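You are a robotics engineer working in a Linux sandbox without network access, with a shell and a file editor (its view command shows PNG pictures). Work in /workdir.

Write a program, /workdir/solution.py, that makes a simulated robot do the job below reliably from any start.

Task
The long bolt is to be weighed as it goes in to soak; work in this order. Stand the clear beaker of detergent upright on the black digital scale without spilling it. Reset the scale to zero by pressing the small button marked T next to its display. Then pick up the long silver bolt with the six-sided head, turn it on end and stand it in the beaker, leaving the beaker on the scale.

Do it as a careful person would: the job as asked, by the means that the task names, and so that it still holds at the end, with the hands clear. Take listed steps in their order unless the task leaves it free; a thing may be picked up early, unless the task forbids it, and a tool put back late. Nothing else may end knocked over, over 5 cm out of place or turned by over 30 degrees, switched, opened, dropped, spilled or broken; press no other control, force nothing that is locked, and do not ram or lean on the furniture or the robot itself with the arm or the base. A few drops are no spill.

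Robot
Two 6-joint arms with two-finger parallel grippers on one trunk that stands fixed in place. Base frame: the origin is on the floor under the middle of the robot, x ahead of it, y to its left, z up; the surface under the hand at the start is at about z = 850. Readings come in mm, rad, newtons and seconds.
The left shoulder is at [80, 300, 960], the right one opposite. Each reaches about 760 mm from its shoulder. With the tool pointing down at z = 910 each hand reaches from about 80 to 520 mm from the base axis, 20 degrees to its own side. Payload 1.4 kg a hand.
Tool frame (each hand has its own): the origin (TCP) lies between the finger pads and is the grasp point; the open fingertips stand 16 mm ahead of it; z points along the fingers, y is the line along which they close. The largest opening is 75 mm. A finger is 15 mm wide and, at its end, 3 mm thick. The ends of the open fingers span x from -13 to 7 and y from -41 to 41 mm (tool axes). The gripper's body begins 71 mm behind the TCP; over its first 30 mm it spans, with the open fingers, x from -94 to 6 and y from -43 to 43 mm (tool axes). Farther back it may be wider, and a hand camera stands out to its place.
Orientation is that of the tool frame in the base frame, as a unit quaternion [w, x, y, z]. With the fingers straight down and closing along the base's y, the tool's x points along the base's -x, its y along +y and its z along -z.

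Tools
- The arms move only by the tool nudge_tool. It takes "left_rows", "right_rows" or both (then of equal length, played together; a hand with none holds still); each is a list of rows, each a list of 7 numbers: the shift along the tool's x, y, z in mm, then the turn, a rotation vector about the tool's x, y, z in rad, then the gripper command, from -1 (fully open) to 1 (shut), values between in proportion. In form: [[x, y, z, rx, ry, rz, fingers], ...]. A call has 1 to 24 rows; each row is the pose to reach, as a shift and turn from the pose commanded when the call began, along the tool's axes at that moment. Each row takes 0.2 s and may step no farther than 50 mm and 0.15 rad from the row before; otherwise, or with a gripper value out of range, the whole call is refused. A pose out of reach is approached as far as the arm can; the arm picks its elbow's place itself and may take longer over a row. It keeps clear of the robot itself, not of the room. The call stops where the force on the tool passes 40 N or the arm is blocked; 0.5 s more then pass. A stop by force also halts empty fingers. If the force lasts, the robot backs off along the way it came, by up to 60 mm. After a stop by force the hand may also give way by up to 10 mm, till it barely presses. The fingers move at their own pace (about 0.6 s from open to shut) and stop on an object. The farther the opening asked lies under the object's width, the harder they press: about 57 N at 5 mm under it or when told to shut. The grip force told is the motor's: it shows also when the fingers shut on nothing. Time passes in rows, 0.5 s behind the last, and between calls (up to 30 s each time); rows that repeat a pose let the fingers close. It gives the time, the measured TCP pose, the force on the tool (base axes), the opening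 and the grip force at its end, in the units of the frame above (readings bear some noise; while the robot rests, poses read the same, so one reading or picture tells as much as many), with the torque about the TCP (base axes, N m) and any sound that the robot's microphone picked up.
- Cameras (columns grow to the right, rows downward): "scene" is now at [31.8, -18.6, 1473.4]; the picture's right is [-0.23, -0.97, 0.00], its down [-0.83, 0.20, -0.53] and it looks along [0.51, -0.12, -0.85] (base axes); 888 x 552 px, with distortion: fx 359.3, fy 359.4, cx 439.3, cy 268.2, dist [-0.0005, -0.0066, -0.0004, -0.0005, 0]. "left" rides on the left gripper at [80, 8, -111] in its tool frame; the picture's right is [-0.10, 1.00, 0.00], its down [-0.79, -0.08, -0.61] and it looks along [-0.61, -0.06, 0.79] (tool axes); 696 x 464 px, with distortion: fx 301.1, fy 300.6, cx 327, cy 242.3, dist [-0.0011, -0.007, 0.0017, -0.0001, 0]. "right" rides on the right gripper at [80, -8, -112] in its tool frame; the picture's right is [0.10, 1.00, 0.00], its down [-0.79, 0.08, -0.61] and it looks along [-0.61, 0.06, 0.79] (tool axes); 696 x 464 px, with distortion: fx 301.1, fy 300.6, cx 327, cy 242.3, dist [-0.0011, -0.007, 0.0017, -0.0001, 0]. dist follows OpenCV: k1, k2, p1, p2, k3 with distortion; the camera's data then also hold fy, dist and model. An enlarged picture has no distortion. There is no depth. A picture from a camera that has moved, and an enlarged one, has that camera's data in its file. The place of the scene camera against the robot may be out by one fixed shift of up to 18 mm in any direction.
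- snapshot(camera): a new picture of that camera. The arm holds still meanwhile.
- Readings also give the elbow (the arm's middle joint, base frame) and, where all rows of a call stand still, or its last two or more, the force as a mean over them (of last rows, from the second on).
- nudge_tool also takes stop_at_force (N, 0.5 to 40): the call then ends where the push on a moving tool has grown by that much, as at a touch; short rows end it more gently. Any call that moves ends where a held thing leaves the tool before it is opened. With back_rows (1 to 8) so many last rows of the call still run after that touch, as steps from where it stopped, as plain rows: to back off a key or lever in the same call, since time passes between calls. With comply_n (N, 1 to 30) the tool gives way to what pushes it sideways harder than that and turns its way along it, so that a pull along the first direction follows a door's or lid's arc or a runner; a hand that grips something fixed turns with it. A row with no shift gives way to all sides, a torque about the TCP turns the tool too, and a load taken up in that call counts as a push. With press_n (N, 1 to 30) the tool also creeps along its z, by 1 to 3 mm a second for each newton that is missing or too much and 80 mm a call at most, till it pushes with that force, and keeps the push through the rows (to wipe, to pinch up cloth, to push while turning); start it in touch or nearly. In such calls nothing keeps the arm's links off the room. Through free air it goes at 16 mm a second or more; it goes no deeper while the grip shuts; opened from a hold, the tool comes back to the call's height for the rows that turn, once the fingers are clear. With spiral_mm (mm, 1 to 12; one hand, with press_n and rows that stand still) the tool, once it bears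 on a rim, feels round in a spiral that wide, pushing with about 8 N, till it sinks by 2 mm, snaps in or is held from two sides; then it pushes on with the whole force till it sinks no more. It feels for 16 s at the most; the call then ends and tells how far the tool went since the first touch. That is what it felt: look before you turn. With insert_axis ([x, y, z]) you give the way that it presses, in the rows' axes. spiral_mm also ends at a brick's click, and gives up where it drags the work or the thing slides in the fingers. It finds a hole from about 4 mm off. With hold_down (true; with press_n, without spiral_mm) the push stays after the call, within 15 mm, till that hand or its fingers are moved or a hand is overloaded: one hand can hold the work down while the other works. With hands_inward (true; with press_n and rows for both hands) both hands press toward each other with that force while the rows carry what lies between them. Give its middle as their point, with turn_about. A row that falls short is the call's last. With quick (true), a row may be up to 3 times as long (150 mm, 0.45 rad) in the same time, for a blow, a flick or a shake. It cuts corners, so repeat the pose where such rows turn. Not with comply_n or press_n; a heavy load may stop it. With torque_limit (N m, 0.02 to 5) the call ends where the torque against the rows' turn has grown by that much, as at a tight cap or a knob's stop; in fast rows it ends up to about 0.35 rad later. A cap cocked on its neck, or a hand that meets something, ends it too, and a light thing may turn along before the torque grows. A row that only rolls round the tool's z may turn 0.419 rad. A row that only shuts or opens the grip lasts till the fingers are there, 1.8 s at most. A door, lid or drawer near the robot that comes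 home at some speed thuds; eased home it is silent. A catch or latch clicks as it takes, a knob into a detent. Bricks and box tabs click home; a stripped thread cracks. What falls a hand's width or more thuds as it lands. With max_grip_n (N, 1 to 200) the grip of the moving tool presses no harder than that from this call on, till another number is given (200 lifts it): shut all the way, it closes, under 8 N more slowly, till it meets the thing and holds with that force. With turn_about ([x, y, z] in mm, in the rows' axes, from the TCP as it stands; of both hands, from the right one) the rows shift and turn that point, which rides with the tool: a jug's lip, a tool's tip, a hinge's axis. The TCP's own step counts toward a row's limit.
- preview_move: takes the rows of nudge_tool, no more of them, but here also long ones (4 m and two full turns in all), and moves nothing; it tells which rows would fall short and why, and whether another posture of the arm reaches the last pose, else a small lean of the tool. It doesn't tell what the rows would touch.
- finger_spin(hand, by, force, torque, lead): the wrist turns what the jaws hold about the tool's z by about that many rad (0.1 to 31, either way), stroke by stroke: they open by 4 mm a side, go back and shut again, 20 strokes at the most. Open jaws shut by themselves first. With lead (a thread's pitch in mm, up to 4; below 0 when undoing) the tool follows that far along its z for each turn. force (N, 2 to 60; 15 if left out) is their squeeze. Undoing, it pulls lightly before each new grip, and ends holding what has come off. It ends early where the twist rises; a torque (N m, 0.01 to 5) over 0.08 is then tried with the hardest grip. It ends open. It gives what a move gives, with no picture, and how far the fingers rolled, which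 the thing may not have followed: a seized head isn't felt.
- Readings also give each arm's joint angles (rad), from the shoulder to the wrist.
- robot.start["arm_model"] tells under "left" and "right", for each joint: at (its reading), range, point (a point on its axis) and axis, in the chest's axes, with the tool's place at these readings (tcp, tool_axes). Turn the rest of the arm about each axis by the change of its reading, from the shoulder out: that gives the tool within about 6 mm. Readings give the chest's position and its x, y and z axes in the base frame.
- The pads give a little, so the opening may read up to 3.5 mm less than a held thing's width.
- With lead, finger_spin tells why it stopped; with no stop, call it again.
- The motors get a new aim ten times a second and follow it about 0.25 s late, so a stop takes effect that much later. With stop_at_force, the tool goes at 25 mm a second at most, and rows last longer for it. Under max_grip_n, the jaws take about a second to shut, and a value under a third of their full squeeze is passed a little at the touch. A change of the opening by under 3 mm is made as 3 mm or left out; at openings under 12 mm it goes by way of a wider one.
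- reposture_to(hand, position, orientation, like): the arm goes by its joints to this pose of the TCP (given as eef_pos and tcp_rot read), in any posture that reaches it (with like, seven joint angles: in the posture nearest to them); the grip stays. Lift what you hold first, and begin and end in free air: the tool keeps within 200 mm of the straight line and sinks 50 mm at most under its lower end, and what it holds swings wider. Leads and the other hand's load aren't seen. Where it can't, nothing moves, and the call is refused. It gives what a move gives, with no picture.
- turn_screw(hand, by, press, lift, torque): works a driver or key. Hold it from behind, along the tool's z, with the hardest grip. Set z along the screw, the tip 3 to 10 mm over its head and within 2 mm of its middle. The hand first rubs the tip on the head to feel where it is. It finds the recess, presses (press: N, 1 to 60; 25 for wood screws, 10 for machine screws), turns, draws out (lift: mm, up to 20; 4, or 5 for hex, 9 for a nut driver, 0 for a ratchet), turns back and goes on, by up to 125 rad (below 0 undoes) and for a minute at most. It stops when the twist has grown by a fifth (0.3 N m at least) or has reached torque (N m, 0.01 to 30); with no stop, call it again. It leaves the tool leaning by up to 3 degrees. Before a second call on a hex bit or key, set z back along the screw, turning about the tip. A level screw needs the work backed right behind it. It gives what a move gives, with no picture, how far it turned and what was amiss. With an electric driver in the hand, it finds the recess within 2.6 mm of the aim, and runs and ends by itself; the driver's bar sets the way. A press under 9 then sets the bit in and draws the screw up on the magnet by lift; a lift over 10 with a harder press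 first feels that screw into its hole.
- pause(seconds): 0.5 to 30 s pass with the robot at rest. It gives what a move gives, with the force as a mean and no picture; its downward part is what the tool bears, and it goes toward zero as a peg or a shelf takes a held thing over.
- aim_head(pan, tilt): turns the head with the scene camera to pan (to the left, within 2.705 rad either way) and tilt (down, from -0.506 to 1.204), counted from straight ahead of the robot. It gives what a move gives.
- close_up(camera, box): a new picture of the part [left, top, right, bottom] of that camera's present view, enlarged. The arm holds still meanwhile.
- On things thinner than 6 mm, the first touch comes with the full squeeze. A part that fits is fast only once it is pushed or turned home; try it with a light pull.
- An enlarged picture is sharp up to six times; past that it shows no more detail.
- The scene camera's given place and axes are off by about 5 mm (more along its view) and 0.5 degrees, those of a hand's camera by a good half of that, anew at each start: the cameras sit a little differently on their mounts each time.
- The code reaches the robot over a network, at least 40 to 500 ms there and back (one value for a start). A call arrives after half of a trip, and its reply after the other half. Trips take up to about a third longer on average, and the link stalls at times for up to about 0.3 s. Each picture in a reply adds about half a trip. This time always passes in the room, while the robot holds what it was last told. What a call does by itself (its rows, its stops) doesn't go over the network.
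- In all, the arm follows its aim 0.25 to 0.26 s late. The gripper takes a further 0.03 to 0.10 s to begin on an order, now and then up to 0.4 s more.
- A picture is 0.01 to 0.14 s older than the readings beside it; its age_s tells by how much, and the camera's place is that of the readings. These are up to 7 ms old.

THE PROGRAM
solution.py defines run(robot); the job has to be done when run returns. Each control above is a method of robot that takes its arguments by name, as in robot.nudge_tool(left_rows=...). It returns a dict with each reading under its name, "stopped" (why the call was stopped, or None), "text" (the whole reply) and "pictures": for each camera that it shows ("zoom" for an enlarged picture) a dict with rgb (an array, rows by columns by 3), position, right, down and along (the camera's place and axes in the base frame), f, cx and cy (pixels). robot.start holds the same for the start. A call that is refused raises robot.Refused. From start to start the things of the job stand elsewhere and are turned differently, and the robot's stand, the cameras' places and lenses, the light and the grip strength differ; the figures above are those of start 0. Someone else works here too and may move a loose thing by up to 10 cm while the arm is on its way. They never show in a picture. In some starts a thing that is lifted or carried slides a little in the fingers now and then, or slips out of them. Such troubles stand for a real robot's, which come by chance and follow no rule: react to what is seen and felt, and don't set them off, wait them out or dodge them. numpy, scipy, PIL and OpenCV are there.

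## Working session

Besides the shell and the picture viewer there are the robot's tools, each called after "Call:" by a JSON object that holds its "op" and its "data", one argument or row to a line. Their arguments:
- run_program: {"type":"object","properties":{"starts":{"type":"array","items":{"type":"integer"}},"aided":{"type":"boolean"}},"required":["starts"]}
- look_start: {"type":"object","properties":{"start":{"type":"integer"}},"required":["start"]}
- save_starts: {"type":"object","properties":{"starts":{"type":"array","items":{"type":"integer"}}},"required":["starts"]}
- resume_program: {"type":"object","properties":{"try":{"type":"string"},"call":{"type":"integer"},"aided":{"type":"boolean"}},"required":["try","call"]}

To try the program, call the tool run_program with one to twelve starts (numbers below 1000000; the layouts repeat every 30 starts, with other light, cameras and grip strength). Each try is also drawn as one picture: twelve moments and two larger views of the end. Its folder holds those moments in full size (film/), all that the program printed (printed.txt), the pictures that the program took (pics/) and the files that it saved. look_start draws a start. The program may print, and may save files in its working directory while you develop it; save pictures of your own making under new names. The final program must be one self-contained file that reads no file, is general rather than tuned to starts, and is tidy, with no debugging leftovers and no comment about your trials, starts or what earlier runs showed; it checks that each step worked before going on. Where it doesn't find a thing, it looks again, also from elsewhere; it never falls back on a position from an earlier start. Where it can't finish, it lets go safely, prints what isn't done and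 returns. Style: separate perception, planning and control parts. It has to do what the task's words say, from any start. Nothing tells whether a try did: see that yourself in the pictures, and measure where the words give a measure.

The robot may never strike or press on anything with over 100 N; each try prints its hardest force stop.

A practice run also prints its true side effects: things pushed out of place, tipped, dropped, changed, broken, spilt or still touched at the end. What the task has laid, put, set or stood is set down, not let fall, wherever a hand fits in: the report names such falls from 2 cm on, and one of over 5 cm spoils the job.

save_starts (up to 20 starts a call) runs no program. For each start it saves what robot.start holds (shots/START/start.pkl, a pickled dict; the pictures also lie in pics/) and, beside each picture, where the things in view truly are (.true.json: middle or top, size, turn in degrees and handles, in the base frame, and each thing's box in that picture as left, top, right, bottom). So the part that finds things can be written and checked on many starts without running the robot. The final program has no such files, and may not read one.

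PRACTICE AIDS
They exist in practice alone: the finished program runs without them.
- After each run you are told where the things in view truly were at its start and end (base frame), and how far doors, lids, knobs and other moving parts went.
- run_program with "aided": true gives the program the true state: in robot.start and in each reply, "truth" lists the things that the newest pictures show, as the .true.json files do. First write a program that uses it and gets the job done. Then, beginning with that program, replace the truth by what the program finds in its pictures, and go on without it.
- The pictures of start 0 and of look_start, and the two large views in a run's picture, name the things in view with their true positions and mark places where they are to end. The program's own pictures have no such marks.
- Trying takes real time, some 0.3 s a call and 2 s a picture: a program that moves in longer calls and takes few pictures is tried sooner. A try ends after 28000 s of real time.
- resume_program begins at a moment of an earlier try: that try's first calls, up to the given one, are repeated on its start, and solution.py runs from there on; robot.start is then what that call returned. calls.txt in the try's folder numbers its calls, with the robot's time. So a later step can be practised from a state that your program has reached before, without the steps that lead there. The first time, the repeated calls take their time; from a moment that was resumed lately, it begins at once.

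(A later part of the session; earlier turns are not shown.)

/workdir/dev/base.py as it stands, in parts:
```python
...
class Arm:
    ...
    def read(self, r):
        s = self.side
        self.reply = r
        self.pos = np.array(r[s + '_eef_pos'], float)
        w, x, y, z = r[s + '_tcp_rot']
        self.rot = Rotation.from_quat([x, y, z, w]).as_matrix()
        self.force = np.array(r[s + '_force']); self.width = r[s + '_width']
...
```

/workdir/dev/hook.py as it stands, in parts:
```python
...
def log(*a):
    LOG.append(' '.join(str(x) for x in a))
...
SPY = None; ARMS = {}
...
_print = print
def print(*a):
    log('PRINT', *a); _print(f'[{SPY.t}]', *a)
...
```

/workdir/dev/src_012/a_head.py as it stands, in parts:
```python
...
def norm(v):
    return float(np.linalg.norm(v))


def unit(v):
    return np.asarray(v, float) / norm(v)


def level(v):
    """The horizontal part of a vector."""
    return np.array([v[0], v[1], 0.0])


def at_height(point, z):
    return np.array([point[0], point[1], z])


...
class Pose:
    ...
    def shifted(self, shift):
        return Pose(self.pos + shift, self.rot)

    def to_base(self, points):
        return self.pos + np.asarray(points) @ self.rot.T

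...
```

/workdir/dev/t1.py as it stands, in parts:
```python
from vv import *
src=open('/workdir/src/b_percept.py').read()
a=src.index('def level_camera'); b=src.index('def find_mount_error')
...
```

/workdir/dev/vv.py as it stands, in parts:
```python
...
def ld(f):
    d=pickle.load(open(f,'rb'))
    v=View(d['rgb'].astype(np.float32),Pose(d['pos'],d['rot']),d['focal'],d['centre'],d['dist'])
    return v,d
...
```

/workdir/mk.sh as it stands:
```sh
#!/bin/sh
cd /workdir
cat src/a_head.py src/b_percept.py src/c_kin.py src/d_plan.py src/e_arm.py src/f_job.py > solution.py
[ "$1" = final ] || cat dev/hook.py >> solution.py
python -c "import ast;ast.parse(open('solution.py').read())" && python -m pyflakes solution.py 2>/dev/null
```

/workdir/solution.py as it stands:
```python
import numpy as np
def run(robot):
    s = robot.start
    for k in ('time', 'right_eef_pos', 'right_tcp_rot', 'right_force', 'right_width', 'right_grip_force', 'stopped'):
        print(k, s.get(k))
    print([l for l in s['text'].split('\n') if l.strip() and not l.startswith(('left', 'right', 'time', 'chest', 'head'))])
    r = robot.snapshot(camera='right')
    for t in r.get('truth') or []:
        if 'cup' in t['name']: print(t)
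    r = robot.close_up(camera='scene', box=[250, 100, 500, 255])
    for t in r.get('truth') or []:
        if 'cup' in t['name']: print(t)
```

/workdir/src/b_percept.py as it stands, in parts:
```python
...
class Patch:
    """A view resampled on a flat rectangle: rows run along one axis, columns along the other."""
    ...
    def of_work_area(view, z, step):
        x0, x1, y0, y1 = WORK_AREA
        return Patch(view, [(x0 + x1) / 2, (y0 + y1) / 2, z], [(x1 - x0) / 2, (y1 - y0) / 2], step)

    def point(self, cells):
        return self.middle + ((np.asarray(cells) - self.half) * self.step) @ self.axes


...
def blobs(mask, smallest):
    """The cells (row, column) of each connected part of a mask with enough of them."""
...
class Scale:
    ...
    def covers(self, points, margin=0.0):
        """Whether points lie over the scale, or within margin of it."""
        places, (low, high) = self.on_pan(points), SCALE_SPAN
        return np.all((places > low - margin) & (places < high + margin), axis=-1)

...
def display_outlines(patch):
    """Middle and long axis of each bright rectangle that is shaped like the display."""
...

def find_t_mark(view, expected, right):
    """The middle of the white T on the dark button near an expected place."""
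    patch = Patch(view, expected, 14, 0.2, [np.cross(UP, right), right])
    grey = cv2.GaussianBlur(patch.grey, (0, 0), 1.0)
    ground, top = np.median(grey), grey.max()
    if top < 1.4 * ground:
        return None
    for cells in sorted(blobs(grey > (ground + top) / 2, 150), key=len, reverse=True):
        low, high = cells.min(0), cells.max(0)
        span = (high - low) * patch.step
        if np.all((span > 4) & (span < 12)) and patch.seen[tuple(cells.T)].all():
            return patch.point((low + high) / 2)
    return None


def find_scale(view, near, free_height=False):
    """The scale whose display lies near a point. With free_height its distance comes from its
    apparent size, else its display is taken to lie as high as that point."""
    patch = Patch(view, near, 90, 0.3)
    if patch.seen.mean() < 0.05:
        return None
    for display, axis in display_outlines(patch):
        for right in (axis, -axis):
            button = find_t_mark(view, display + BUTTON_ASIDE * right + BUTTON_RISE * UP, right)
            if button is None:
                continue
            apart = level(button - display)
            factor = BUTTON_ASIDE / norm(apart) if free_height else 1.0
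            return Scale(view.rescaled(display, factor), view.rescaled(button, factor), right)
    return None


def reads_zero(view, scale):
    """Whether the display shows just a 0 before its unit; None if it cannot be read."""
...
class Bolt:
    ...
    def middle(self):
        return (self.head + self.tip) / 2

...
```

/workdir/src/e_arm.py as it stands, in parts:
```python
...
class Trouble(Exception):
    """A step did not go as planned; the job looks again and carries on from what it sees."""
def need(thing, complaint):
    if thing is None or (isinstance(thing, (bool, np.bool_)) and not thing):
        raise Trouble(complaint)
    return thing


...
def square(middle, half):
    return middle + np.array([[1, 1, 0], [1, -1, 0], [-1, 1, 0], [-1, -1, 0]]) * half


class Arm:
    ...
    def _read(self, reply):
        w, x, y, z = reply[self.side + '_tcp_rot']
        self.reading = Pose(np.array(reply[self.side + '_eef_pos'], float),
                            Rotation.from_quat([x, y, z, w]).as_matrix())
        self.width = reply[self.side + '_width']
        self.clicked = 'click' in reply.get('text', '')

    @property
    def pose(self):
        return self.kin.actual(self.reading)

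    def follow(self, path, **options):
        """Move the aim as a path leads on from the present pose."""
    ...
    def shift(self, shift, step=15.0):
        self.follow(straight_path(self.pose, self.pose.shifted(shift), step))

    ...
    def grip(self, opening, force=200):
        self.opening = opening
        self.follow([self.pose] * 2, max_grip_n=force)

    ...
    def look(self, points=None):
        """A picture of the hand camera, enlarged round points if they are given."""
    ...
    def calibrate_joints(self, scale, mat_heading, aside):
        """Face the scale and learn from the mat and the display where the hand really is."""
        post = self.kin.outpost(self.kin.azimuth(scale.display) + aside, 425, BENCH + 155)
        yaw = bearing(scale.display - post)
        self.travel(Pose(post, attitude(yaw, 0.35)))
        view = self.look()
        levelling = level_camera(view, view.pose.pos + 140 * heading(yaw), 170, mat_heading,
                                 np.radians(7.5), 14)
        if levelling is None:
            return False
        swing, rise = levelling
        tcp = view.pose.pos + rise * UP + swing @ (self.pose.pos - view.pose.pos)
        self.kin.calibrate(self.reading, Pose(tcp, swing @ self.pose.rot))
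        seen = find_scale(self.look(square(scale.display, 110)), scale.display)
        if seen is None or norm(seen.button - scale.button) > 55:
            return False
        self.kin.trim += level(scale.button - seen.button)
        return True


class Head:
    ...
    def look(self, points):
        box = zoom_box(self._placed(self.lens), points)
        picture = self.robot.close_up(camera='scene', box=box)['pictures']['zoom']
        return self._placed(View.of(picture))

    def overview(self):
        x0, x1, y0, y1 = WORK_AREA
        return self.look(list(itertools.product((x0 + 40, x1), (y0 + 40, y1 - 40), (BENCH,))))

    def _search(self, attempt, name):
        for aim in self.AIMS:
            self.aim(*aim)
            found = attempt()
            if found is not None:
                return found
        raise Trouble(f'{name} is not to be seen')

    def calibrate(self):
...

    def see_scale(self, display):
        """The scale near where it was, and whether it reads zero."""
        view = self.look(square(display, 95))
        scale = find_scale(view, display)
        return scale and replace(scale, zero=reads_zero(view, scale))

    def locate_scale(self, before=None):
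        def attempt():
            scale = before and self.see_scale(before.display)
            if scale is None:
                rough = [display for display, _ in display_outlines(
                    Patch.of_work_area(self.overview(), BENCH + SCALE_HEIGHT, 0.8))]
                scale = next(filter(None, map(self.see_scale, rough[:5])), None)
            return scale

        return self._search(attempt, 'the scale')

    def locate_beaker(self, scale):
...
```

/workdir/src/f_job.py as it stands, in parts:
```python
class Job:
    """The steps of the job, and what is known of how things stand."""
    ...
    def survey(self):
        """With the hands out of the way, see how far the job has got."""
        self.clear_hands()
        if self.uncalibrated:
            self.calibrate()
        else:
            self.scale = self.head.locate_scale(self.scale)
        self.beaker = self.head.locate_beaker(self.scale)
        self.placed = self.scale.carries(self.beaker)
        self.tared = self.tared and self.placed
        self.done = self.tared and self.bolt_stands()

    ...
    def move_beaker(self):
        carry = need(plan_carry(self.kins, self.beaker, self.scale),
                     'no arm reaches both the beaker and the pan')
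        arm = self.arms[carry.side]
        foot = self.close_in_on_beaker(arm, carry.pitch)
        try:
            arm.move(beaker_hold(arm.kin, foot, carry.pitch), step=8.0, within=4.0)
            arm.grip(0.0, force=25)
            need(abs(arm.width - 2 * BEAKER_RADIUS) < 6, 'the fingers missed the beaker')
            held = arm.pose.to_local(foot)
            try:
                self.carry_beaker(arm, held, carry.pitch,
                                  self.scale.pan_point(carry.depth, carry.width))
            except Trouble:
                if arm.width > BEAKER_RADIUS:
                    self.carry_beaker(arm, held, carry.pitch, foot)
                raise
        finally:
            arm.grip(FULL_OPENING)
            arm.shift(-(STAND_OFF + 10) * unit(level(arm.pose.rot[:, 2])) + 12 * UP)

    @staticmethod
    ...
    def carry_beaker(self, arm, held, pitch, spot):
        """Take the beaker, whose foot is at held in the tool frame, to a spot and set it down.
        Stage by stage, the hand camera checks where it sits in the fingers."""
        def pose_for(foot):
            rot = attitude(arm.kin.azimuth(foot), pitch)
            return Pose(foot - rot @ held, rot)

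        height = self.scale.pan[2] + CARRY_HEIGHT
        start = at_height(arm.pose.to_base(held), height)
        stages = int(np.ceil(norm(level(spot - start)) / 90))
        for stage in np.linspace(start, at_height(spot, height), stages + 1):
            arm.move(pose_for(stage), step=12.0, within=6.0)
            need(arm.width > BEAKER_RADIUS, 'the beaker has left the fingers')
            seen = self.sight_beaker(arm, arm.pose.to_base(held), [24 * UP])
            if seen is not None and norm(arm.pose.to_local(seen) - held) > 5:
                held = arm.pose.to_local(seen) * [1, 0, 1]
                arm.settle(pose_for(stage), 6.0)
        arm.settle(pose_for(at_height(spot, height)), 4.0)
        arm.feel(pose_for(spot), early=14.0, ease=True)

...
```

View /workdir/view/sheet.png

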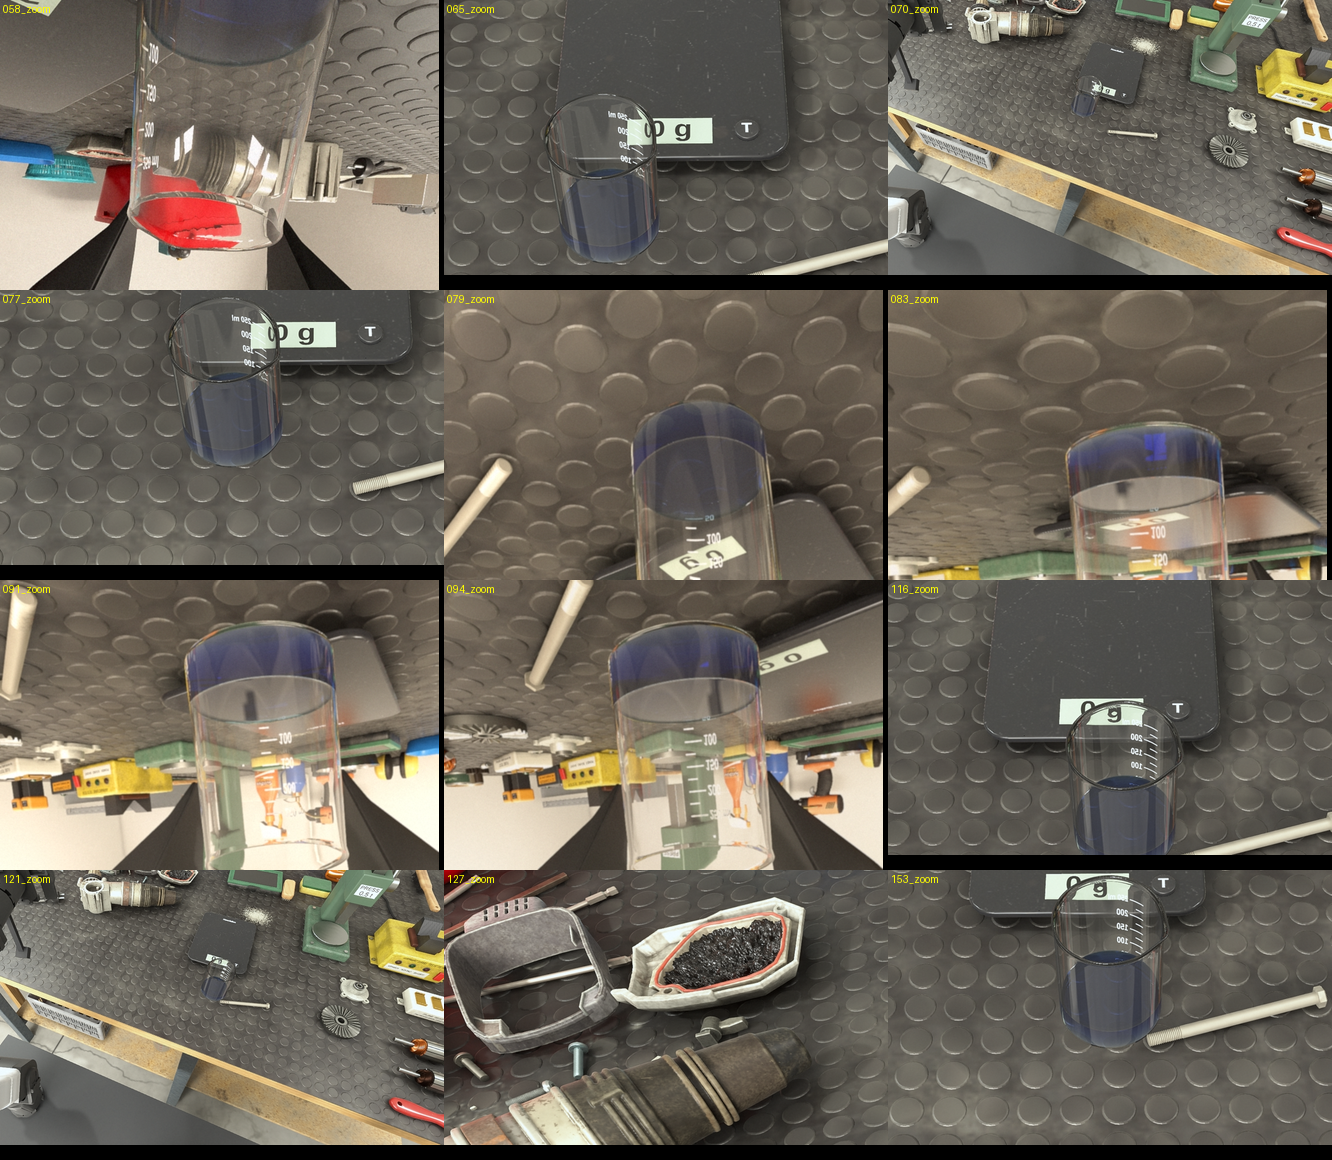

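```bash
cd /workdir && cp -r src dev/src_021 && python - <<'E'
import re
def sub(path, old, new):
    s = open(path).read()
    assert s.count(old) == 1, (path, old, s.count(old))
    open(path, 'w').write(s.replace(old, new))

sub('src/b_percept.py', '''        span = (high - low) * patch.step
        if np.all((span > 4) & (span < 12)) and patch.seen[tuple(cells.T)].all():
            return patch.point((low + high) / 2)
''', '''        span, middle = (high - low) * patch.step, (low + high) / 2
        if np.all((span > 4) & (span < 12)) and patch.seen[tuple(cells.T)].all():
            stem = cells[cells[:, 0] < middle[0], 1]
            if np.abs(stem - middle[1]).max() * patch.step < 0.35 * span[1]:
                return patch.point(middle)
''')

sub('src/e_arm.py', '''        self.width = reply[self.side + '_width']
''', '''        self.width = reply[self.side + '_width']
        self.squeeze = reply[self.side + '_grip_force']
''')

s = open('src/e_arm.py').read() + open('src/f_job.py').read()
print([f for f in ('src/e_arm.py', 'src/f_job.py') if 'def locate_scale' in open(f).read()])
E
cat dev/vv.py dev/t_btn.py | head -80; ls runs/*/v*.pkl | wc -l
```

```text
['src/e_arm.py']
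import sys,glob,pickle,time,os
exec(''.join(open(f'/workdir/src/{n}.py').read() for n in ('a_head','b_percept')))
np.set_printoptions(precision=1,suppress=True,linewidth=200)
def ld(f):
    d=pickle.load(open(f,'rb'))
    v=View(d['rgb'].astype(np.float32),Pose(d['pos'],d['rot']),d['focal'],d['centre'],d['dist'])
    return v,d
def views(pat,*tags):
    for f in sorted(glob.glob(f'/workdir/runs/{pat}/v*.pkl')):
        v,d=ld(f)
        if not tags or d['tag'] in tags: yield f,v,d
def sheet(ims,cols,out,scale=1):
    h=max(i.shape[0] for i in ims); w=max(i.shape[1] for i in ims)
    M=np.zeros(((len(ims)+cols-1)//cols*h,cols*w,3),np.uint8)
    for k,i in enumerate(ims):
        if i.ndim==2: i=np.dstack([i]*3)
        r,c=divmod(k,cols); M[r*h:r*h+i.shape[0],c*w:c*w+i.shape[1]]=np.clip(i,0,255)
    if scale!=1: M=cv2.resize(M,None,fx=scale,fy=scale,interpolation=cv2.INTER_AREA)
    cv2.imwrite(out,M[...,::-1])
def dots(im,px,col=(255,0,0),r=1):
    for p in np.reshape(px,(-1,2)):
        if np.all(np.abs(p)<1e4): cv2.circle(im,tuple(int(round(x)) for x in p),r,col,-1)
    return im
if __name__=='__main__':
    ims=[v.rgb for f,v,d in views(sys.argv[1],*sys.argv[4:])]
    sheet(ims,int(sys.argv[2]),'/workdir/view/m.png',float(sys.argv[3]))
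from vv import *
ims=[]
for run in sorted(glob.glob('/workdir/runs/006*')):
    pat=os.path.basename(run); me={}
    for f,v,d in views(pat,'tips'):
        me[d['kind']]=find_mount_error(v,Pose(d['tcp'],d['tool']))-[-4.2,0,3]
    for f,v,d in views(pat,'btnA','btnB'):
        B=np.array(d['truth']['small digital scale tare button']['handles'][0])
        v.pose=Pose(v.pose.pos+d['tool']@me[d['kind']],v.pose.rot)
        a,b=find_scale(v,B+[0,55,-3]),find_scale(v,B+[0,55,-3],True)
        print(pat,d['tag'],d['tcp']-B,round(np.degrees(np.arccos(-d['tool'][2,2]))),a and a.button-B,b and b.button-B,a and reads_zero(v,a))
        im=v.rgb.astype(np.uint8).copy(); t=Pose(d['tcp'],d['tool']); dots(im,v.project(t.to_base([[5,0,16],[-4,0,16],[0,0,0]])),r=3); ims.append(im)
sheet(ims,4,'/workdir/view/m.png',0.6)
2289
```

```bash
cd /workdir && cat > dev/t_tshape.py <<'E'
from vv import *
import collections
from multiprocessing import Pool
def stems(view, expected, right):
    patch = Patch(view, expected, 14, 0.2, [np.cross(UP, right), right])
    grey = cv2.GaussianBlur(patch.grey, (0, 0), 1.0)
    ground, top = np.median(grey), grey.max()
    if top < 1.4 * ground: return None
    for cells in sorted(blobs(grey > (ground + top) / 2, 150), key=len, reverse=True):
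        low, high = cells.min(0), cells.max(0)
        span, middle = (high - low) * patch.step, (low + high) / 2
        if np.all((span > 4) & (span < 12)) and patch.seen[tuple(cells.T)].all():
            stem = cells[cells[:, 0] < middle[0], 1]
            return np.abs(stem - middle[1]).max() * patch.step / span[1]
def one(f):
    v, d = ld(f)
    if d['tag'] not in ('see_scale', 'calibrate_joints', 'look_from'): return None
    t = d['truth'].get('small digital scale tare button')
    if not t: return None
    near = np.array(t['centre']) + [0, 55, -1]
    patch = Patch(v, near, 90, 0.3)
    out = []
    for display, axis in display_outlines(patch):
        for right in (axis, -axis):
            s = stems(v, display + 55 * right + 3 * UP, right)
            if s is not None: out.append((f, d['tag'], right[1] < 0, s))
    return out
if __name__ == '__main__':
    R = [x for o in Pool(8).map(one, sorted(glob.glob('/workdir/runs/0[12]*/v*.pkl'))) if o for x in o]
    for tag in ('see_scale', 'calibrate_joints', 'look_from'):
        a = np.array([r[3] for r in R if r[1] == tag and r[2]])
        print(tag, len(a), np.round(np.percentile(a, [0, 50, 95, 100]) * 100))
    print([r for r in R if not r[2] or r[3] > 0.3])
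E
cd dev && python t_tshape.py
```

```text
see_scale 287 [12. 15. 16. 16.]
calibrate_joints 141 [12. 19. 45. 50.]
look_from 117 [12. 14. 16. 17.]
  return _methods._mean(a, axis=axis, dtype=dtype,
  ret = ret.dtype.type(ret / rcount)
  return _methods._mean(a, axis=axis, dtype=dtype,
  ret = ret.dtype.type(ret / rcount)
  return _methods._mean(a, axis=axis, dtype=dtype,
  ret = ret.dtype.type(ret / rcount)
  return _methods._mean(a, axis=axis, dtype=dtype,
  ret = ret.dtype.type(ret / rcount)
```

```bash
cd /workdir && python - <<'E'
def sub(path, old, new):
    s = open(path).read()
    assert s.count(old) == 1, (path, old, s.count(old))
    open(path, 'w').write(s.replace(old, new))

sub('src/b_percept.py', '''def find_t_mark(view, expected, right):
    """The middle of the white T on the dark button near an expected place."""
''', '''def find_t_mark(view, expected, right, blurred=False):
    """The middle of the white T on the dark button near an expected place. In a blurred view,
    any bright spot of its size will do."""
''')
sub('src/b_percept.py', '''            if np.abs(stem - middle[1]).max() * patch.step < 0.35 * span[1]:
''', '''            if blurred or np.abs(stem - middle[1]).max() * patch.step < 0.3 * span[1]:
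''')
sub('src/b_percept.py', 'def find_scale(view, near, free_height=False):', 'def find_scale(view, near, free_height=False, blurred=False):')
sub('src/b_percept.py', '''            button = find_t_mark(view, display + BUTTON_ASIDE * right + BUTTON_RISE * UP, right)
''', '''            expected = display + BUTTON_ASIDE * right + BUTTON_RISE * UP
            button = find_t_mark(view, expected, right, blurred)
''')
sub('src/e_arm.py', '''        seen = find_scale(self.look(square(scale.display, 110)), scale.display)
''', '''        seen = find_scale(self.look(square(scale.display, 110)), scale.display, blurred=True)
''')
sub('src/e_arm.py', '''    def see_scale(self, display):
        """The scale near where it was, and whether it reads zero."""
        view = self.look(square(display, 95))
        scale = find_scale(view, display)
        return scale and replace(scale, zero=reads_zero(view, scale))

    def locate_scale(self, before=None):
        def attempt():
            scale = before and self.see_scale(before.display)
            if scale is None:
                rough = [display for display, _ in display_outlines(
                    Patch.of_work_area(self.overview(), BENCH + SCALE_HEIGHT, 0.8))]
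                scale = next(filter(None, map(self.see_scale, rough[:5])), None)
            return scale

        return self._search(attempt, 'the scale')
''', '''    def see_scale(self, display, before=None):
        """The scale whose display lies about there, and whether it reads zero. If its button is
        where it was before, it has not moved, whatever stands before its display."""
        view = self.look(square(display, 95))
        button = before and find_t_mark(view, before.button, before.right)
        unmoved = button is not None and norm(button - before.button) < 2.5
        scale = before if unmoved else find_scale(view, display)
        return scale and replace(scale, zero=reads_zero(view, scale))

    def locate_scale(self, before=None):
        def attempt():
            scale = before and self.see_scale(before.display, before)
            if scale is None:
                rough = [display for display, _ in display_outlines(
                    Patch.of_work_area(self.overview(), BENCH + SCALE_HEIGHT, 0.8))]
                scale = next(filter(None, map(self.see_scale, rough[:5])), None)
            return scale

        return self._search(attempt, 'the scale')

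    def hidden(self, point, beaker):
        """Whether the beaker stands in the line of sight to a point."""
        sight = np.linspace(point, self.lens.pose.pos, 150) - beaker
        return bool(np.any((np.linalg.norm(sight[:, :2], axis=1) < BEAKER_RADIUS + 8)
                           & (sight[:, 2] < BEAKER_HEIGHT + 8)))
''')

sub('src/f_job.py', '''        if self.uncalibrated:
            self.calibrate()
        else:
            self.scale = self.head.locate_scale(self.scale)
        self.beaker = self.head.locate_beaker(self.scale)
        self.placed''', '''        if self.uncalibrated:
            self.calibrate()
        self.beaker = self.head.locate_beaker(self.scale)
        if not self.head.hidden(self.scale.button, self.beaker):
            before, self.scale = self.scale, self.head.locate_scale(self.scale)
            if norm(self.scale.pan - before.pan) > 10:
                self.beaker = self.head.locate_beaker(self.scale)
        self.placed''')

sub('src/f_job.py', '''            need(abs(arm.width - 2 * BEAKER_RADIUS) < 6, 'the fingers missed the beaker')
''', '''            need(self.holds_beaker(arm), 'the fingers missed the beaker')
''')
sub('src/f_job.py', '''                if arm.width > BEAKER_RADIUS:
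                    self.carry_beaker(arm, held, carry.pitch, foot)
                raise
        finally:
            arm.grip(FULL_OPENING)
            arm.shift(-(STAND_OFF + 10) * unit(level(arm.pose.rot[:, 2])) + 12 * UP)
''', '''                if self.holds_beaker(arm) and not arm.dropped:
                    self.carry_beaker(arm, held, carry.pitch, foot)
                raise
        finally:
            self.release_beaker(arm)

    @staticmethod
    def holds_beaker(arm):
        return arm.squeeze > 5 and abs(arm.width - 2 * BEAKER_RADIUS) < 6

    def release_beaker(self, arm):
        """Open and back off. Fingers that have shut over the beaker may reach into its mouth,
        where opening would lift it, so they rise first."""
        if arm.opening == 0 and not self.holds_beaker(arm):
            arm.grip(0.0, force=25)
            if not self.holds_beaker(arm):
                arm.opening = min(arm.width + 6, FULL_OPENING)
                arm.shift(45 * UP)
        arm.grip(FULL_OPENING)
        arm.shift(-(STAND_OFF + 10) * unit(level(arm.pose.rot[:, 2])) + 12 * UP)
''')
sub('src/f_job.py', '''            need(arm.width > BEAKER_RADIUS, 'the beaker has left the fingers')
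''', '''            need(self.holds_beaker(arm), 'the beaker has left the fingers')
''')
sub('src/e_arm.py', '''        self.clicked = 'click' in reply.get('text', '')
''', '''        self.clicked = 'click' in reply.get('text', '')
        self.dropped = 'left the tool' in (reply.get('stopped') or '')
''')
E
grep -h "carry_beaker" runs/0[12]*/log.txt | grep -o " w [0-9.]* [0-9.]*" | awk '{w=$2; f=$3; if (w<64||w>73||f<12) print w, f}' | sort | uniq -c | head; grep -h "carry_beaker" runs/0[12]*/log.txt | grep -o " w [0-9.]* [0-9.]*" | awk '{print $2}' | sort -n | awk '{a[NR]=$1} END{print a[1],a[3],a[10],a[int(NR/2)],a[NR], NR}';  grep -h "carry_beaker" runs/0[12]*/log.txt | grep -o " w [0-9.]* [0-9.]*" | awk '{print $3}' | sort -n | awk '{a[NR]=$1} END{print a[1],a[3],a[10],a[int(NR/2)],a[NR], NR}'
```

```text
      1 11.6 0.1
      1 43.6 0.0
11.6 65.8 65.8 68.6 71.0 656
0.0 18.7 20.5 22.4 26.6 656
```

```bash
cd /workdir && python - <<'E'
def sub(path, old, new):
    s = open(path).read()
    assert s.count(old) == 1, (path, old, s.count(old))
    open(path, 'w').write(s.replace(old, new))
sub('src/e_arm.py', '''        """The scale whose display lies about there, and whether it reads zero. If its button is
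        where it was before, it has not moved, whatever stands before its display."""
        view = self.look(square(display, 95))
        button = before and find_t_mark(view, before.button, before.right)
        unmoved = button is not None and norm(button - before.button) < 2.5
        scale = before if unmoved else find_scale(view, display)
        return''', '''        """The scale whose display lies about there, and whether it reads zero. If its button is
        where it was before, that alone places it, whatever stands before its display."""
        view = self.look(square(display, 95))
        button = before and find_t_mark(view, before.button, before.right)
        if button is not None and norm(button - before.button) < 6:
            scale = Scale(before.display + button - before.button, button, before.right)
        else:
            scale = find_scale(view, display)
        return''')
E
cat > dev/hook_drop.py <<'E'

import os
_cb = Job.carry_beaker
DROPS = [1]
def _carry(self, arm, held, pitch, spot):
    if not DROPS: return _cb(self, arm, held, pitch, spot)
    DROPS.pop()
    n = int(os.getcwd().split('start')[-1]) if 'start' in os.getcwd() else int(time.time())
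    offset = [-55, -30, -15, 0, 15, 30][(n // 30) % 6]
    start = arm.pose.to_base(held)
    pts = np.linspace(start, spot, 200); edge = pts[self.scale.covers(pts).argmax()]; d = unit(level(spot - start))
    def drop(*a, **k):
        log('DROP', offset, edge + offset * d); _print('drop', offset, os.getcwd())
        arm.opening = 75; arm.follow([arm.pose.shifted(3 * d), arm.pose.shifted(8 * d)])
        arm.opening = 0; arm.follow([arm.pose.shifted(8 * d)], max_grip_n=25); arm.dropped = True
        raise Trouble('test drop')
    arm.feel = drop
    try: _cb(self, arm, held, pitch, at_height(edge + offset * d, spot[2]))
    finally: del arm.feel
Job.carry_beaker = _carry
def _stop(self): raise KeyboardInterrupt
Job.press_tare = _stop
_run2 = run
def run(robot):
    try: _run2(robot)
    except KeyboardInterrupt: _print('placed', SPY.t, SPY.n)
E
./mk.sh; cat dev/hook_drop.py >> solution.py; python -c "import ast;ast.parse(open('solution.py').read())"; python -m pyflakes solution.py
```

```text
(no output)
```

Call:
{"op": "run_program", "data": {
  "starts": [366,402,426,462,486,522],
  "aided": true
}}

```text
start 366: the program ran to its end; ended at 101 s after 85 calls; force stops 0; side effects: none; picture: runs/026_start366/film.png
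truly, at the start (base frame, mm): cup of bath detergent middle [414.0, 158.0, 897.0], turned 79.0 degrees; small digital scale pan top [678.0, 20.0, 868.0], turned -90.0 degrees; small digital scale tare button middle [574.0, -35.0, 869.0], slid to -0.0 (shut 0.0, open 2.0); long hex bolt middle [468.0, -81.0, 856.0], turned 105.0 degrees; face gear middle [505.0, -310.0, 857.0], turned -90.0 degrees; scorched armature middle [420.0, -500.0, 871.0], turned -90.0 degrees; new armature middle [495.0, -500.0, 871.0], turned -90.0 degrees; ball bearing started in its seat middle [625.0, -350.0, 872.0], slid to 0.0 (shut 0.0, open 6.0); grease brush middle [345.0, -520.0, 858.0], turned -90.0 degrees; motor end shield middle [625.0, -350.0, 860.0], turned -90.0 degrees; crank gear in the case middle [664.0, 456.0, 917.0], turned to -0.0 degrees (shut 0.0, open 360.0); hammer gear case middle [720.0, 356.0, 894.0], turned -67.0 degrees; fuse test key middle [621.0, -556.0, 880.0], slid to -0.0 (shut 0.0, open 2.0); small digital scale middle [660.0, 20.0, 859.0], turned -90.0 degrees; hammer plug middle [637.0, 616.0, 866.0], turned -60.0 degrees; hammer armature middle [746.0, 509.0, 893.0], turned to -0.0 degrees (shut 0.0, open 360.0)
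truly, at the end (base frame, mm): cup of bath detergent middle [676.0, 8.0, 915.0], turned 80.0 degrees; small digital scale pan top [678.0, 20.0, 868.0], turned -90.0 degrees; small digital scale tare button middle [574.0, -35.0, 869.0], slid to -0.0 (shut 0.0, open 2.0); long hex bolt middle [468.0, -81.0, 856.0], turned 105.0 degrees; scorched armature middle [420.0, -500.0, 871.0], turned -90.0 degrees; new armature middle [495.0, -500.0, 871.0], turned -90.0 degrees; grease brush middle [345.0, -520.0, 858.0], turned -90.0 degrees; face gear middle [505.0, -310.0, 857.0], turned -90.0 degrees; crank gear in the case middle [664.0, 456.0, 917.0], turned to -0.0 degrees (shut 0.0, open 360.0); ball bearing started in its seat middle [625.0, -350.0, 872.0], slid to 0.0 (shut 0.0, open 6.0); fuse test key middle [621.0, -556.0, 880.0], slid to -0.0 (shut 0.0, open 2.0); motor end shield middle [625.0, -350.0, 860.0], turned -90.0 degrees; hammer gear case middle [720.0, 356.0, 894.0], turned -67.0 degrees; cartridge fuse middle [610.0, -639.0, 855.0], turned -90.0 degrees; hammer plug middle [637.0, 616.0, 866.0], turned -60.0 degrees; press ram middle [790.0, -270.0, 1042.0], slid to 0.0 (shut 0.0, open 32.0)
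truly, parts that move: small digital scale tare button slides from 0 (shut) to 2 (open) mm: -0 at the start, -0 to -0 on the way, -0 at the end; ball bearing started in its seat slides from 0 (shut) to 6 (open) mm: 0 at the start, 0 to 0 on the way, 0 at the end; crank gear in the case turns from 0 (shut) to 360 (open) degrees: -0 at the start, -0 to -0 on the way, -0 at the end; fuse test key slides from 0 (shut) to 2 (open) mm: -0 at the start, -0 to -0 on the way, -0 at the end; hammer armature turns from 0 (shut) to 360 (open) degrees: -0 at the start, -0 to -0 on the way, -0 at the end; armature tester switch turns from -9 (shut) to 9 (open) degrees: -9 at the start, -9 to -9 on the way, -9 at the end; press ram slides from 0 (shut) to 32 (open) mm: 0 at the start, 0 to 0 on the way, 0 at the end; press lever turns from 0 (shut) to 140 (open) degrees: -0 at the start, -0 to -0 on the way, -0 at the end
drop -55 /workdir/runs/026_start366
[63.0] Looking again: test drop.
placed 100.5 85

start 402: the program ran to its end; ended at 308 s after 205 calls; force stops 0; side effects: detergent cup tipped; spilled 53 ml or g; something was spilt; picture: runs/026_start402/film.png
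truly, at the start (base frame, mm): cup of bath detergent middle [563.0, 130.0, 897.0], turned 94.0 degrees; small digital scale pan top [728.0, -80.0, 868.0], turned -90.0 degrees; small digital scale tare button middle [624.0, -135.0, 869.0], slid to -0.0 (shut 0.0, open 2.0); long hex bolt middle [524.0, -101.0, 856.0], turned -123.0 degrees; face gear middle [555.0, -410.0, 857.0], turned -90.0 degrees; scorched armature middle [470.0, -600.0, 871.0], turned -90.0 degrees; ball bearing started in its seat middle [675.0, -450.0, 872.0], slid to 0.0 (shut 0.0, open 6.0); motor end shield middle [675.0, -450.0, 860.0], turned -90.0 degrees; crank gear in the case middle [714.0, 356.0, 917.0], turned to -0.0 degrees (shut 0.0, open 360.0); new armature middle [545.0, -600.0, 871.0], turned -90.0 degrees; hammer gear case middle [770.0, 256.0, 894.0], turned -67.0 degrees; hammer plug middle [687.0, 516.0, 866.0], turned -60.0 degrees; small digital scale middle [710.0, -80.0, 859.0], turned -90.0 degrees; hammer armature middle [796.0, 409.0, 893.0], turned to -0.0 degrees (shut 0.0, open 360.0)
truly, at the end (base frame, mm): cup of bath detergent middle [713.0, 71.0, 886.0], turned 140.0 degrees; small digital scale pan top [728.0, -80.0, 868.0], turned -90.0 degrees; small digital scale tare button middle [624.0, -135.0, 869.0], slid to -0.0 (shut 0.0, open 2.0); long hex bolt middle [524.0, -101.0, 856.0], turned -123.0 degrees; face gear middle [555.0, -410.0, 857.0], turned -90.0 degrees; scorched armature middle [470.0, -600.0, 871.0], turned -90.0 degrees; grease brush middle [395.0, -620.0, 858.0], turned -90.0 degrees; new armature middle [545.0, -600.0, 871.0], turned -90.0 degrees; ball bearing started in its seat middle [675.0, -450.0, 872.0], slid to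 0.0 (shut 0.0, open 6.0); crank gear in the case middle [714.0, 356.0, 917.0], turned to -0.0 degrees (shut 0.0, open 360.0); motor end shield middle [675.0, -450.0, 860.0], turned -90.0 degrees; hammer plug middle [687.0, 516.0, 866.0], turned -60.0 degrees
truly, parts that move: small digital scale tare button slides from 0 (shut) to 2 (open) mm: -0 at the start, -0 to -0 on the way, -0 at the end; ball bearing started in its seat slides from 0 (shut) to 6 (open) mm: 0 at the start, 0 to 0 on the way, 0 at the end; crank gear in the case turns from 0 (shut) to 360 (open) degrees: -0 at the start, -0 to -0 on the way, -0 at the end; hammer armature turns from 0 (shut) to 360 (open) degrees: -0 at the start, -0 to -0 on the way, -0 at the end; press ram slides from 0 (shut) to 32 (open) mm: 0 at the start, 0 to 0 on the way, 0 at the end; fuse test key slides from 0 (shut) to 2 (open) mm: -0 at the start, -0 to -0 on the way, -0 at the end; bit case lid turns from 0 (shut) to 170 (open) degrees: -0 at the start, -0 to -0 on the way, -0 at the end; press lever turns from 0 (shut) to 140 (open) degrees: -0 at the start, -0 to -0 on the way, -0 at the end
drop -30 /workdir/runs/026_start402
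[71.5] Looking again: test drop.
[111.0] Looking again: the fingers missed the beaker.
[127.3] Looking again: the beaker has been moved.
[163.5] Looking again: the fingers missed the beaker.
[173.4] Looking again: the beaker has been moved.
[183.5] Looking again: the beaker has been moved.
[206.2] Looking again: the beaker has been moved.
[216.8] Looking again: the beaker has been moved.
[225.8] Looking again: the beaker has been moved.
[235.9] Looking again: the beaker has been moved.
[272.0] Looking again: the fingers missed the beaker.
[303.0] Looking again: the fingers missed the beaker.
[307.7] Not done: standing the beaker on the scale, zeroing the scale, standing the bolt in the beaker.
end 307.7 205

start 426: the program ran to its end; ended at 120 s after 107 calls; force stops 0; side effects: none; picture: runs/026_start426/film.png
truly, at the start (base frame, mm): cup of bath detergent middle [414.0, 158.0, 897.0], turned 79.0 degrees; small digital scale pan top [678.0, 20.0, 868.0], turned -90.0 degrees; small digital scale tare button middle [574.0, -35.0, 869.0], slid to -0.0 (shut 0.0, open 2.0); long hex bolt middle [468.0, -81.0, 856.0], turned 105.0 degrees; face gear middle [505.0, -310.0, 857.0], turned -90.0 degrees; scorched armature middle [420.0, -500.0, 871.0], turned -90.0 degrees; new armature middle [495.0, -500.0, 871.0], turned -90.0 degrees; ball bearing started in its seat middle [625.0, -350.0, 872.0], slid to 0.0 (shut 0.0, open 6.0); motor end shield middle [625.0, -350.0, 860.0], turned -90.0 degrees; grease brush middle [345.0, -520.0, 858.0], turned -90.0 degrees; crank gear in the case middle [664.0, 456.0, 917.0], turned to -0.0 degrees (shut 0.0, open 360.0); hammer gear case middle [720.0, 356.0, 894.0], turned -67.0 degrees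; fuse test key middle [621.0, -556.0, 880.0], slid to -0.0 (shut 0.0, open 2.0); small digital scale middle [660.0, 20.0, 859.0], turned -90.0 degrees; hammer plug middle [637.0, 616.0, 866.0], turned -60.0 degrees; hammer armature middle [746.0, 509.0, 893.0], turned to -0.0 degrees (shut 0.0, open 360.0)
truly, at the end (base frame, mm): cup of bath detergent middle [690.0, 6.0, 915.0], turned 157.0 degrees; small digital scale pan top [678.0, 20.0, 868.0], turned -90.0 degrees; small digital scale tare button middle [574.0, -35.0, 869.0], slid to -0.0 (shut 0.0, open 2.0); long hex bolt middle [468.0, -81.0, 856.0], turned 105.0 degrees; scorched armature middle [420.0, -500.0, 871.0], turned -90.0 degrees; new armature middle [495.0, -500.0, 871.0], turned -90.0 degrees; grease brush middle [345.0, -520.0, 858.0], turned -90.0 degrees; face gear middle [505.0, -310.0, 857.0], turned -90.0 degrees; crank gear in the case middle [664.0, 456.0, 917.0], turned to -0.0 degrees (shut 0.0, open 360.0); ball bearing started in its seat middle [625.0, -350.0, 872.0], slid to 0.0 (shut 0.0, open 6.0); motor end shield middle [625.0, -350.0, 860.0], turned -90.0 degrees; fuse test key middle [621.0, -556.0, 880.0], slid to -0.0 (shut 0.0, open 2.0); hammer gear case middle [720.0, 356.0, 894.0], turned -67.0 degrees; hammer plug middle [637.0, 616.0, 866.0], turned -60.0 degrees; cartridge fuse middle [610.0, -639.0, 855.0], turned -90.0 degrees; press ram middle [790.0, -270.0, 1042.0], slid to 0.0 (shut 0.0, open 32.0)
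truly, parts that move: small digital scale tare button slides from 0 (shut) to 2 (open) mm: -0 at the start, -0 to -0 on the way, -0 at the end; ball bearing started in its seat slides from 0 (shut) to 6 (open) mm: 0 at the start, 0 to 0 on the way, 0 at the end; crank gear in the case turns from 0 (shut) to 360 (open) degrees: -0 at the start, -0 to -0 on the way, -0 at the end; fuse test key slides from 0 (shut) to 2 (open) mm: -0 at the start, -0 to -0 on the way, -0 at the end; hammer armature turns from 0 (shut) to 360 (open) degrees: -0 at the start, -0 to -0 on the way, -0 at the end; armature tester switch turns from -9 (shut) to 9 (open) degrees: -9 at the start, -9 to -9 on the way, -9 at the end; press ram slides from 0 (shut) to 32 (open) mm: 0 at the start, 0 to 0 on the way, 0 at the end; bit case lid turns from 0 (shut) to 170 (open) degrees: -0 at the start, -0 to -0 on the way, -0 at the end
drop -15 /workdir/runs/026_start426
[60.8] Looking again: test drop.
placed 119.9 107

start 462: the program ran to its end; ended at 114 s after 90 calls; force stops 0; side effects: none; picture: runs/026_start462/film.png
truly, at the start (base frame, mm): cup of bath detergent middle [563.0, 130.0, 897.0], turned 94.0 degrees; small digital scale pan top [728.0, -80.0, 868.0], turned -90.0 degrees; small digital scale tare button middle [624.0, -135.0, 869.0], slid to -0.0 (shut 0.0, open 2.0); long hex bolt middle [524.0, -101.0, 856.0], turned -123.0 degrees; face gear middle [555.0, -410.0, 857.0], turned -90.0 degrees; scorched armature middle [470.0, -600.0, 871.0], turned -90.0 degrees; crank gear in the case middle [714.0, 356.0, 917.0], turned to -0.0 degrees (shut 0.0, open 360.0); grease brush middle [395.0, -620.0, 858.0], turned -90.0 degrees;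 new armature middle [545.0, -600.0, 871.0], turned -90.0 degrees; hammer gear case middle [770.0, 256.0, 894.0], turned -67.0 degrees; hammer plug middle [687.0, 516.0, 866.0], turned -60.0 degrees; small digital scale middle [710.0, -80.0, 859.0], turned -90.0 degrees; hammer armature middle [796.0, 409.0, 893.0], turned to -0.0 degrees (shut 0.0, open 360.0); fuse test key middle [671.0, -656.0, 880.0], slid to -0.0 (shut 0.0, open 2.0)
truly, at the end (base frame, mm): cup of bath detergent middle [721.0, -78.0, 915.0], turned 56.0 degrees; small digital scale pan top [728.0, -80.0, 868.0], turned -90.0 degrees; small digital scale tare button middle [624.0, -135.0, 869.0], slid to -0.0 (shut 0.0, open 2.0); long hex bolt middle [524.0, -101.0, 856.0], turned -123.0 degrees; face gear middle [555.0, -410.0, 857.0], turned -90.0 degrees; scorched armature middle [470.0, -600.0, 871.0], turned -90.0 degrees; grease brush middle [395.0, -620.0, 858.0], turned -90.0 degrees; new armature middle [545.0, -600.0, 871.0], turned -90.0 degrees; crank gear in the case middle [714.0, 356.0, 917.0], turned to -0.0 degrees (shut 0.0, open 360.0); ball bearing started in its seat middle [675.0, -450.0, 872.0], slid to 0.0 (shut 0.0, open 6.0); motor end shield middle [675.0, -450.0, 860.0], turned -90.0 degrees; hammer plug middle [687.0, 516.0, 866.0], turned -60.0 degrees
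truly, parts that move: small digital scale tare button slides from 0 (shut) to 2 (open) mm: -0 at the start, -0 to -0 on the way, -0 at the end; crank gear in the case turns from 0 (shut) to 360 (open) degrees: -0 at the start, -0 to -0 on the way, -0 at the end; hammer armature turns from 0 (shut) to 360 (open) degrees: -0 at the start, -0 to -0 on the way, -0 at the end; fuse test key slides from 0 (shut) to 2 (open) mm: -0 at the start, -0 to -0 on the way, -0 at the end; press ram slides from 0 (shut) to 32 (open) mm: 0 at the start, 0 to 0 on the way, 0 at the end; ball bearing started in its seat slides from 0 (shut) to 6 (open) mm: 0 at the start, 0 to 0 on the way, 0 at the end; bit case lid turns from 0 (shut) to 170 (open) degrees: -0 at the start, -0 to -0 on the way, -0 at the end; press lever turns from 0 (shut) to 140 (open) degrees: -0 at the start, -0 to -0 on the way, -0 at the end
drop 0 /workdir/runs/026_start462
[72.7] Looking again: test drop.
placed 112.8 90

start 486: the program ran to its end; ended at 119 s after 97 calls; force stops 0; side effects: none; picture: runs/026_start486/film.png
truly, at the start (base frame, mm): cup of bath detergent middle [414.0, 158.0, 897.0], turned 79.0 degrees; small digital scale pan top [678.0, 20.0, 868.0], turned -90.0 degrees; small digital scale tare button middle [574.0, -35.0, 869.0], slid to -0.0 (shut 0.0, open 2.0); long hex bolt middle [468.0, -81.0, 856.0], turned 105.0 degrees; face gear middle [505.0, -310.0, 857.0], turned -90.0 degrees; scorched armature middle [420.0, -500.0, 871.0], turned -90.0 degrees; new armature middle [495.0, -500.0, 871.0], turned -90.0 degrees; ball bearing started in its seat middle [625.0, -350.0, 872.0], slid to 0.0 (shut 0.0, open 6.0); motor end shield middle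 [625.0, -350.0, 860.0], turned -90.0 degrees; grease brush middle [345.0, -520.0, 858.0], turned -90.0 degrees; crank gear in the case middle [664.0, 456.0, 917.0], turned to -0.0 degrees (shut 0.0, open 360.0); hammer gear case middle [720.0, 356.0, 894.0], turned -67.0 degrees; fuse test key middle [621.0, -556.0, 880.0], slid to -0.0 (shut 0.0, open 2.0); small digital scale middle [660.0, 20.0, 859.0], turned -90.0 degrees; hammer plug middle [637.0, 616.0, 866.0], turned -60.0 degrees; hammer armature middle [746.0, 509.0, 893.0], turned to -0.0 degrees (shut 0.0, open 360.0)
truly, at the end (base frame, mm): cup of bath detergent middle [678.0, 9.0, 915.0], turned 68.0 degrees; small digital scale pan top [678.0, 20.0, 868.0], turned -90.0 degrees; small digital scale tare button middle [574.0, -35.0, 869.0], slid to -0.0 (shut 0.0, open 2.0); long hex bolt middle [468.0, -81.0, 856.0], turned 105.0 degrees; scorched armature middle [420.0, -500.0, 871.0], turned -90.0 degrees; new armature middle [495.0, -500.0, 871.0], turned -90.0 degrees; grease brush middle [345.0, -520.0, 858.0], turned -90.0 degrees; face gear middle [505.0, -310.0, 857.0], turned -90.0 degrees; crank gear in the case middle [664.0, 456.0, 917.0], turned to -0.0 degrees (shut 0.0, open 360.0); ball bearing started in its seat middle [625.0, -350.0, 872.0], slid to 0.0 (shut 0.0, open 6.0); fuse test key middle [621.0, -556.0, 880.0], slid to -0.0 (shut 0.0, open 2.0); motor end shield middle [625.0, -350.0, 860.0], turned -90.0 degrees; hammer gear case middle [720.0, 356.0, 894.0], turned -67.0 degrees; hammer plug middle [637.0, 616.0, 866.0], turned -60.0 degrees; cartridge fuse middle [610.0, -639.0, 855.0], turned -90.0 degrees; press ram middle [790.0, -270.0, 1042.0], slid to 0.0 (shut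 0.0, open 32.0)
truly, parts that move: small digital scale tare button slides from 0 (shut) to 2 (open) mm: -0 at the start, -0 to -0 on the way, -0 at the end; ball bearing started in its seat slides from 0 (shut) to 6 (open) mm: 0 at the start, 0 to 0 on the way, 0 at the end; crank gear in the case turns from 0 (shut) to 360 (open) degrees: -0 at the start, -0 to -0 on the way, -0 at the end; fuse test key slides from 0 (shut) to 2 (open) mm: -0 at the start, -0 to -0 on the way, -0 at the end; hammer armature turns from 0 (shut) to 360 (open) degrees: -0 at the start, -0 to -0 on the way, -0 at the end; armature tester switch turns from -9 (shut) to 9 (open) degrees: -9 at the start, -9 to -9 on the way, -9 at the end; press ram slides from 0 (shut) to 32 (open) mm: 0 at the start, 0 to 0 on the way, 0 at the end; press lever turns from 0 (shut) to 140 (open) degrees: -0 at the start, -0 to -0 on the way, -0 at the end
drop 15 /workdir/runs/026_start486
[70.8] Looking again: test drop.
placed 118.1 97

start 522: the program ran to its end; ended at 75 s after 88 calls; force stops 0; side effects: none; picture: runs/026_start522/film.png
truly, at the start (base frame, mm): cup of bath detergent middle [563.0, 130.0, 897.0], turned 94.0 degrees; small digital scale pan top [728.0, -80.0, 868.0], turned -90.0 degrees; small digital scale tare button middle [624.0, -135.0, 869.0], slid to -0.0 (shut 0.0, open 2.0); long hex bolt middle [524.0, -101.0, 856.0], turned -123.0 degrees; face gear middle [555.0, -410.0, 857.0], turned -90.0 degrees; scorched armature middle [470.0, -600.0, 871.0], turned -90.0 degrees; crank gear in the case middle [714.0, 356.0, 917.0], turned to -0.0 degrees (shut 0.0, open 360.0); grease brush middle [395.0, -620.0, 858.0], turned -90.0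 degrees; new armature middle [545.0, -600.0, 871.0], turned -90.0 degrees; hammer gear case middle [770.0, 256.0, 894.0], turned -67.0 degrees; hammer plug middle [687.0, 516.0, 866.0], turned -60.0 degrees; small digital scale middle [710.0, -80.0, 859.0], turned -90.0 degrees; hammer armature middle [796.0, 409.0, 893.0], turned to -0.0 degrees (shut 0.0, open 360.0); fuse test key middle [671.0, -656.0, 880.0], slid to -0.0 (shut 0.0, open 2.0)
truly, at the end (base frame, mm): cup of bath detergent middle [688.0, -26.0, 915.0], turned 70.0 degrees; small digital scale pan top [728.0, -80.0, 868.0], turned -90.0 degrees; small digital scale tare button middle [624.0, -135.0, 869.0], slid to -0.0 (shut 0.0, open 2.0); long hex bolt middle [524.0, -101.0, 856.0], turned -123.0 degrees; face gear middle [555.0, -410.0, 857.0], turned -90.0 degrees; scorched armature middle [470.0, -600.0, 871.0], turned -90.0 degrees; grease brush middle [395.0, -620.0, 858.0], turned -90.0 degrees; new armature middle [545.0, -600.0, 871.0], turned -90.0 degrees; ball bearing started in its seat middle [675.0, -450.0, 872.0], slid to 0.0 (shut 0.0, open 6.0); crank gear in the case middle [714.0, 356.0, 917.0], turned to -0.0 degrees (shut 0.0, open 360.0); motor end shield middle [675.0, -450.0, 860.0], turned -90.0 degrees; hammer plug middle [687.0, 516.0, 866.0], turned -60.0 degrees
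truly, parts that move: small digital scale tare button slides from 0 (shut) to 2 (open) mm: -0 at the start, -0 to -0 on the way, -0 at the end; crank gear in the case turns from 0 (shut) to 360 (open) degrees: -0 at the start, -0 to -0 on the way, -0 at the end; hammer armature turns from 0 (shut) to 360 (open) degrees: -0 at the start, -0 to -0 on the way, -0 at the end; fuse test key slides from 0 (shut) to 2 (open) mm: -0 at the start, -0 to -0 on the way, -0 at the end; press ram slides from 0 (shut) to 32 (open) mm: 0 at the start, 0 to 0 on the way, 0 at the end; ball bearing started in its seat slides from 0 (shut) to 6 (open) mm: 0 at the start, 0 to 0 on the way, 0 at the end; bit case lid turns from 0 (shut) to 170 (open) degrees: -0 at the start, -0 to -0 on the way, -0 at the end
drop 30 /workdir/runs/026_start522
[65.1] Looking again: test drop.
[69.7] Looking again: no arm reaches both the beaker and the pan.
[69.7] Looking again: no arm reaches both the beaker and the pan.
[69.7] Looking again: no arm reaches both the beaker and the pan.
[69.7] Looking again: no arm reaches both the beaker and the pan.
[69.7] Looking again: no arm reaches both the beaker and the pan.
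[69.7] Looking again: no arm reaches both the beaker and the pan.
[69.7] Looking again: no arm reaches both the beaker and the pan.
[69.7] Looking again: no arm reaches both the beaker and the pan.
[69.7] Looking again: no arm reaches both the beaker and the pan.
[69.7] Looking again: no arm reaches both the beaker and the pan.
[69.7] Looking again: no arm reaches both the beaker and the pan.
[69.7] Not done: standing the beaker on the scale, zeroing the scale, standing the bolt in the beaker.
end 69.7 88
```

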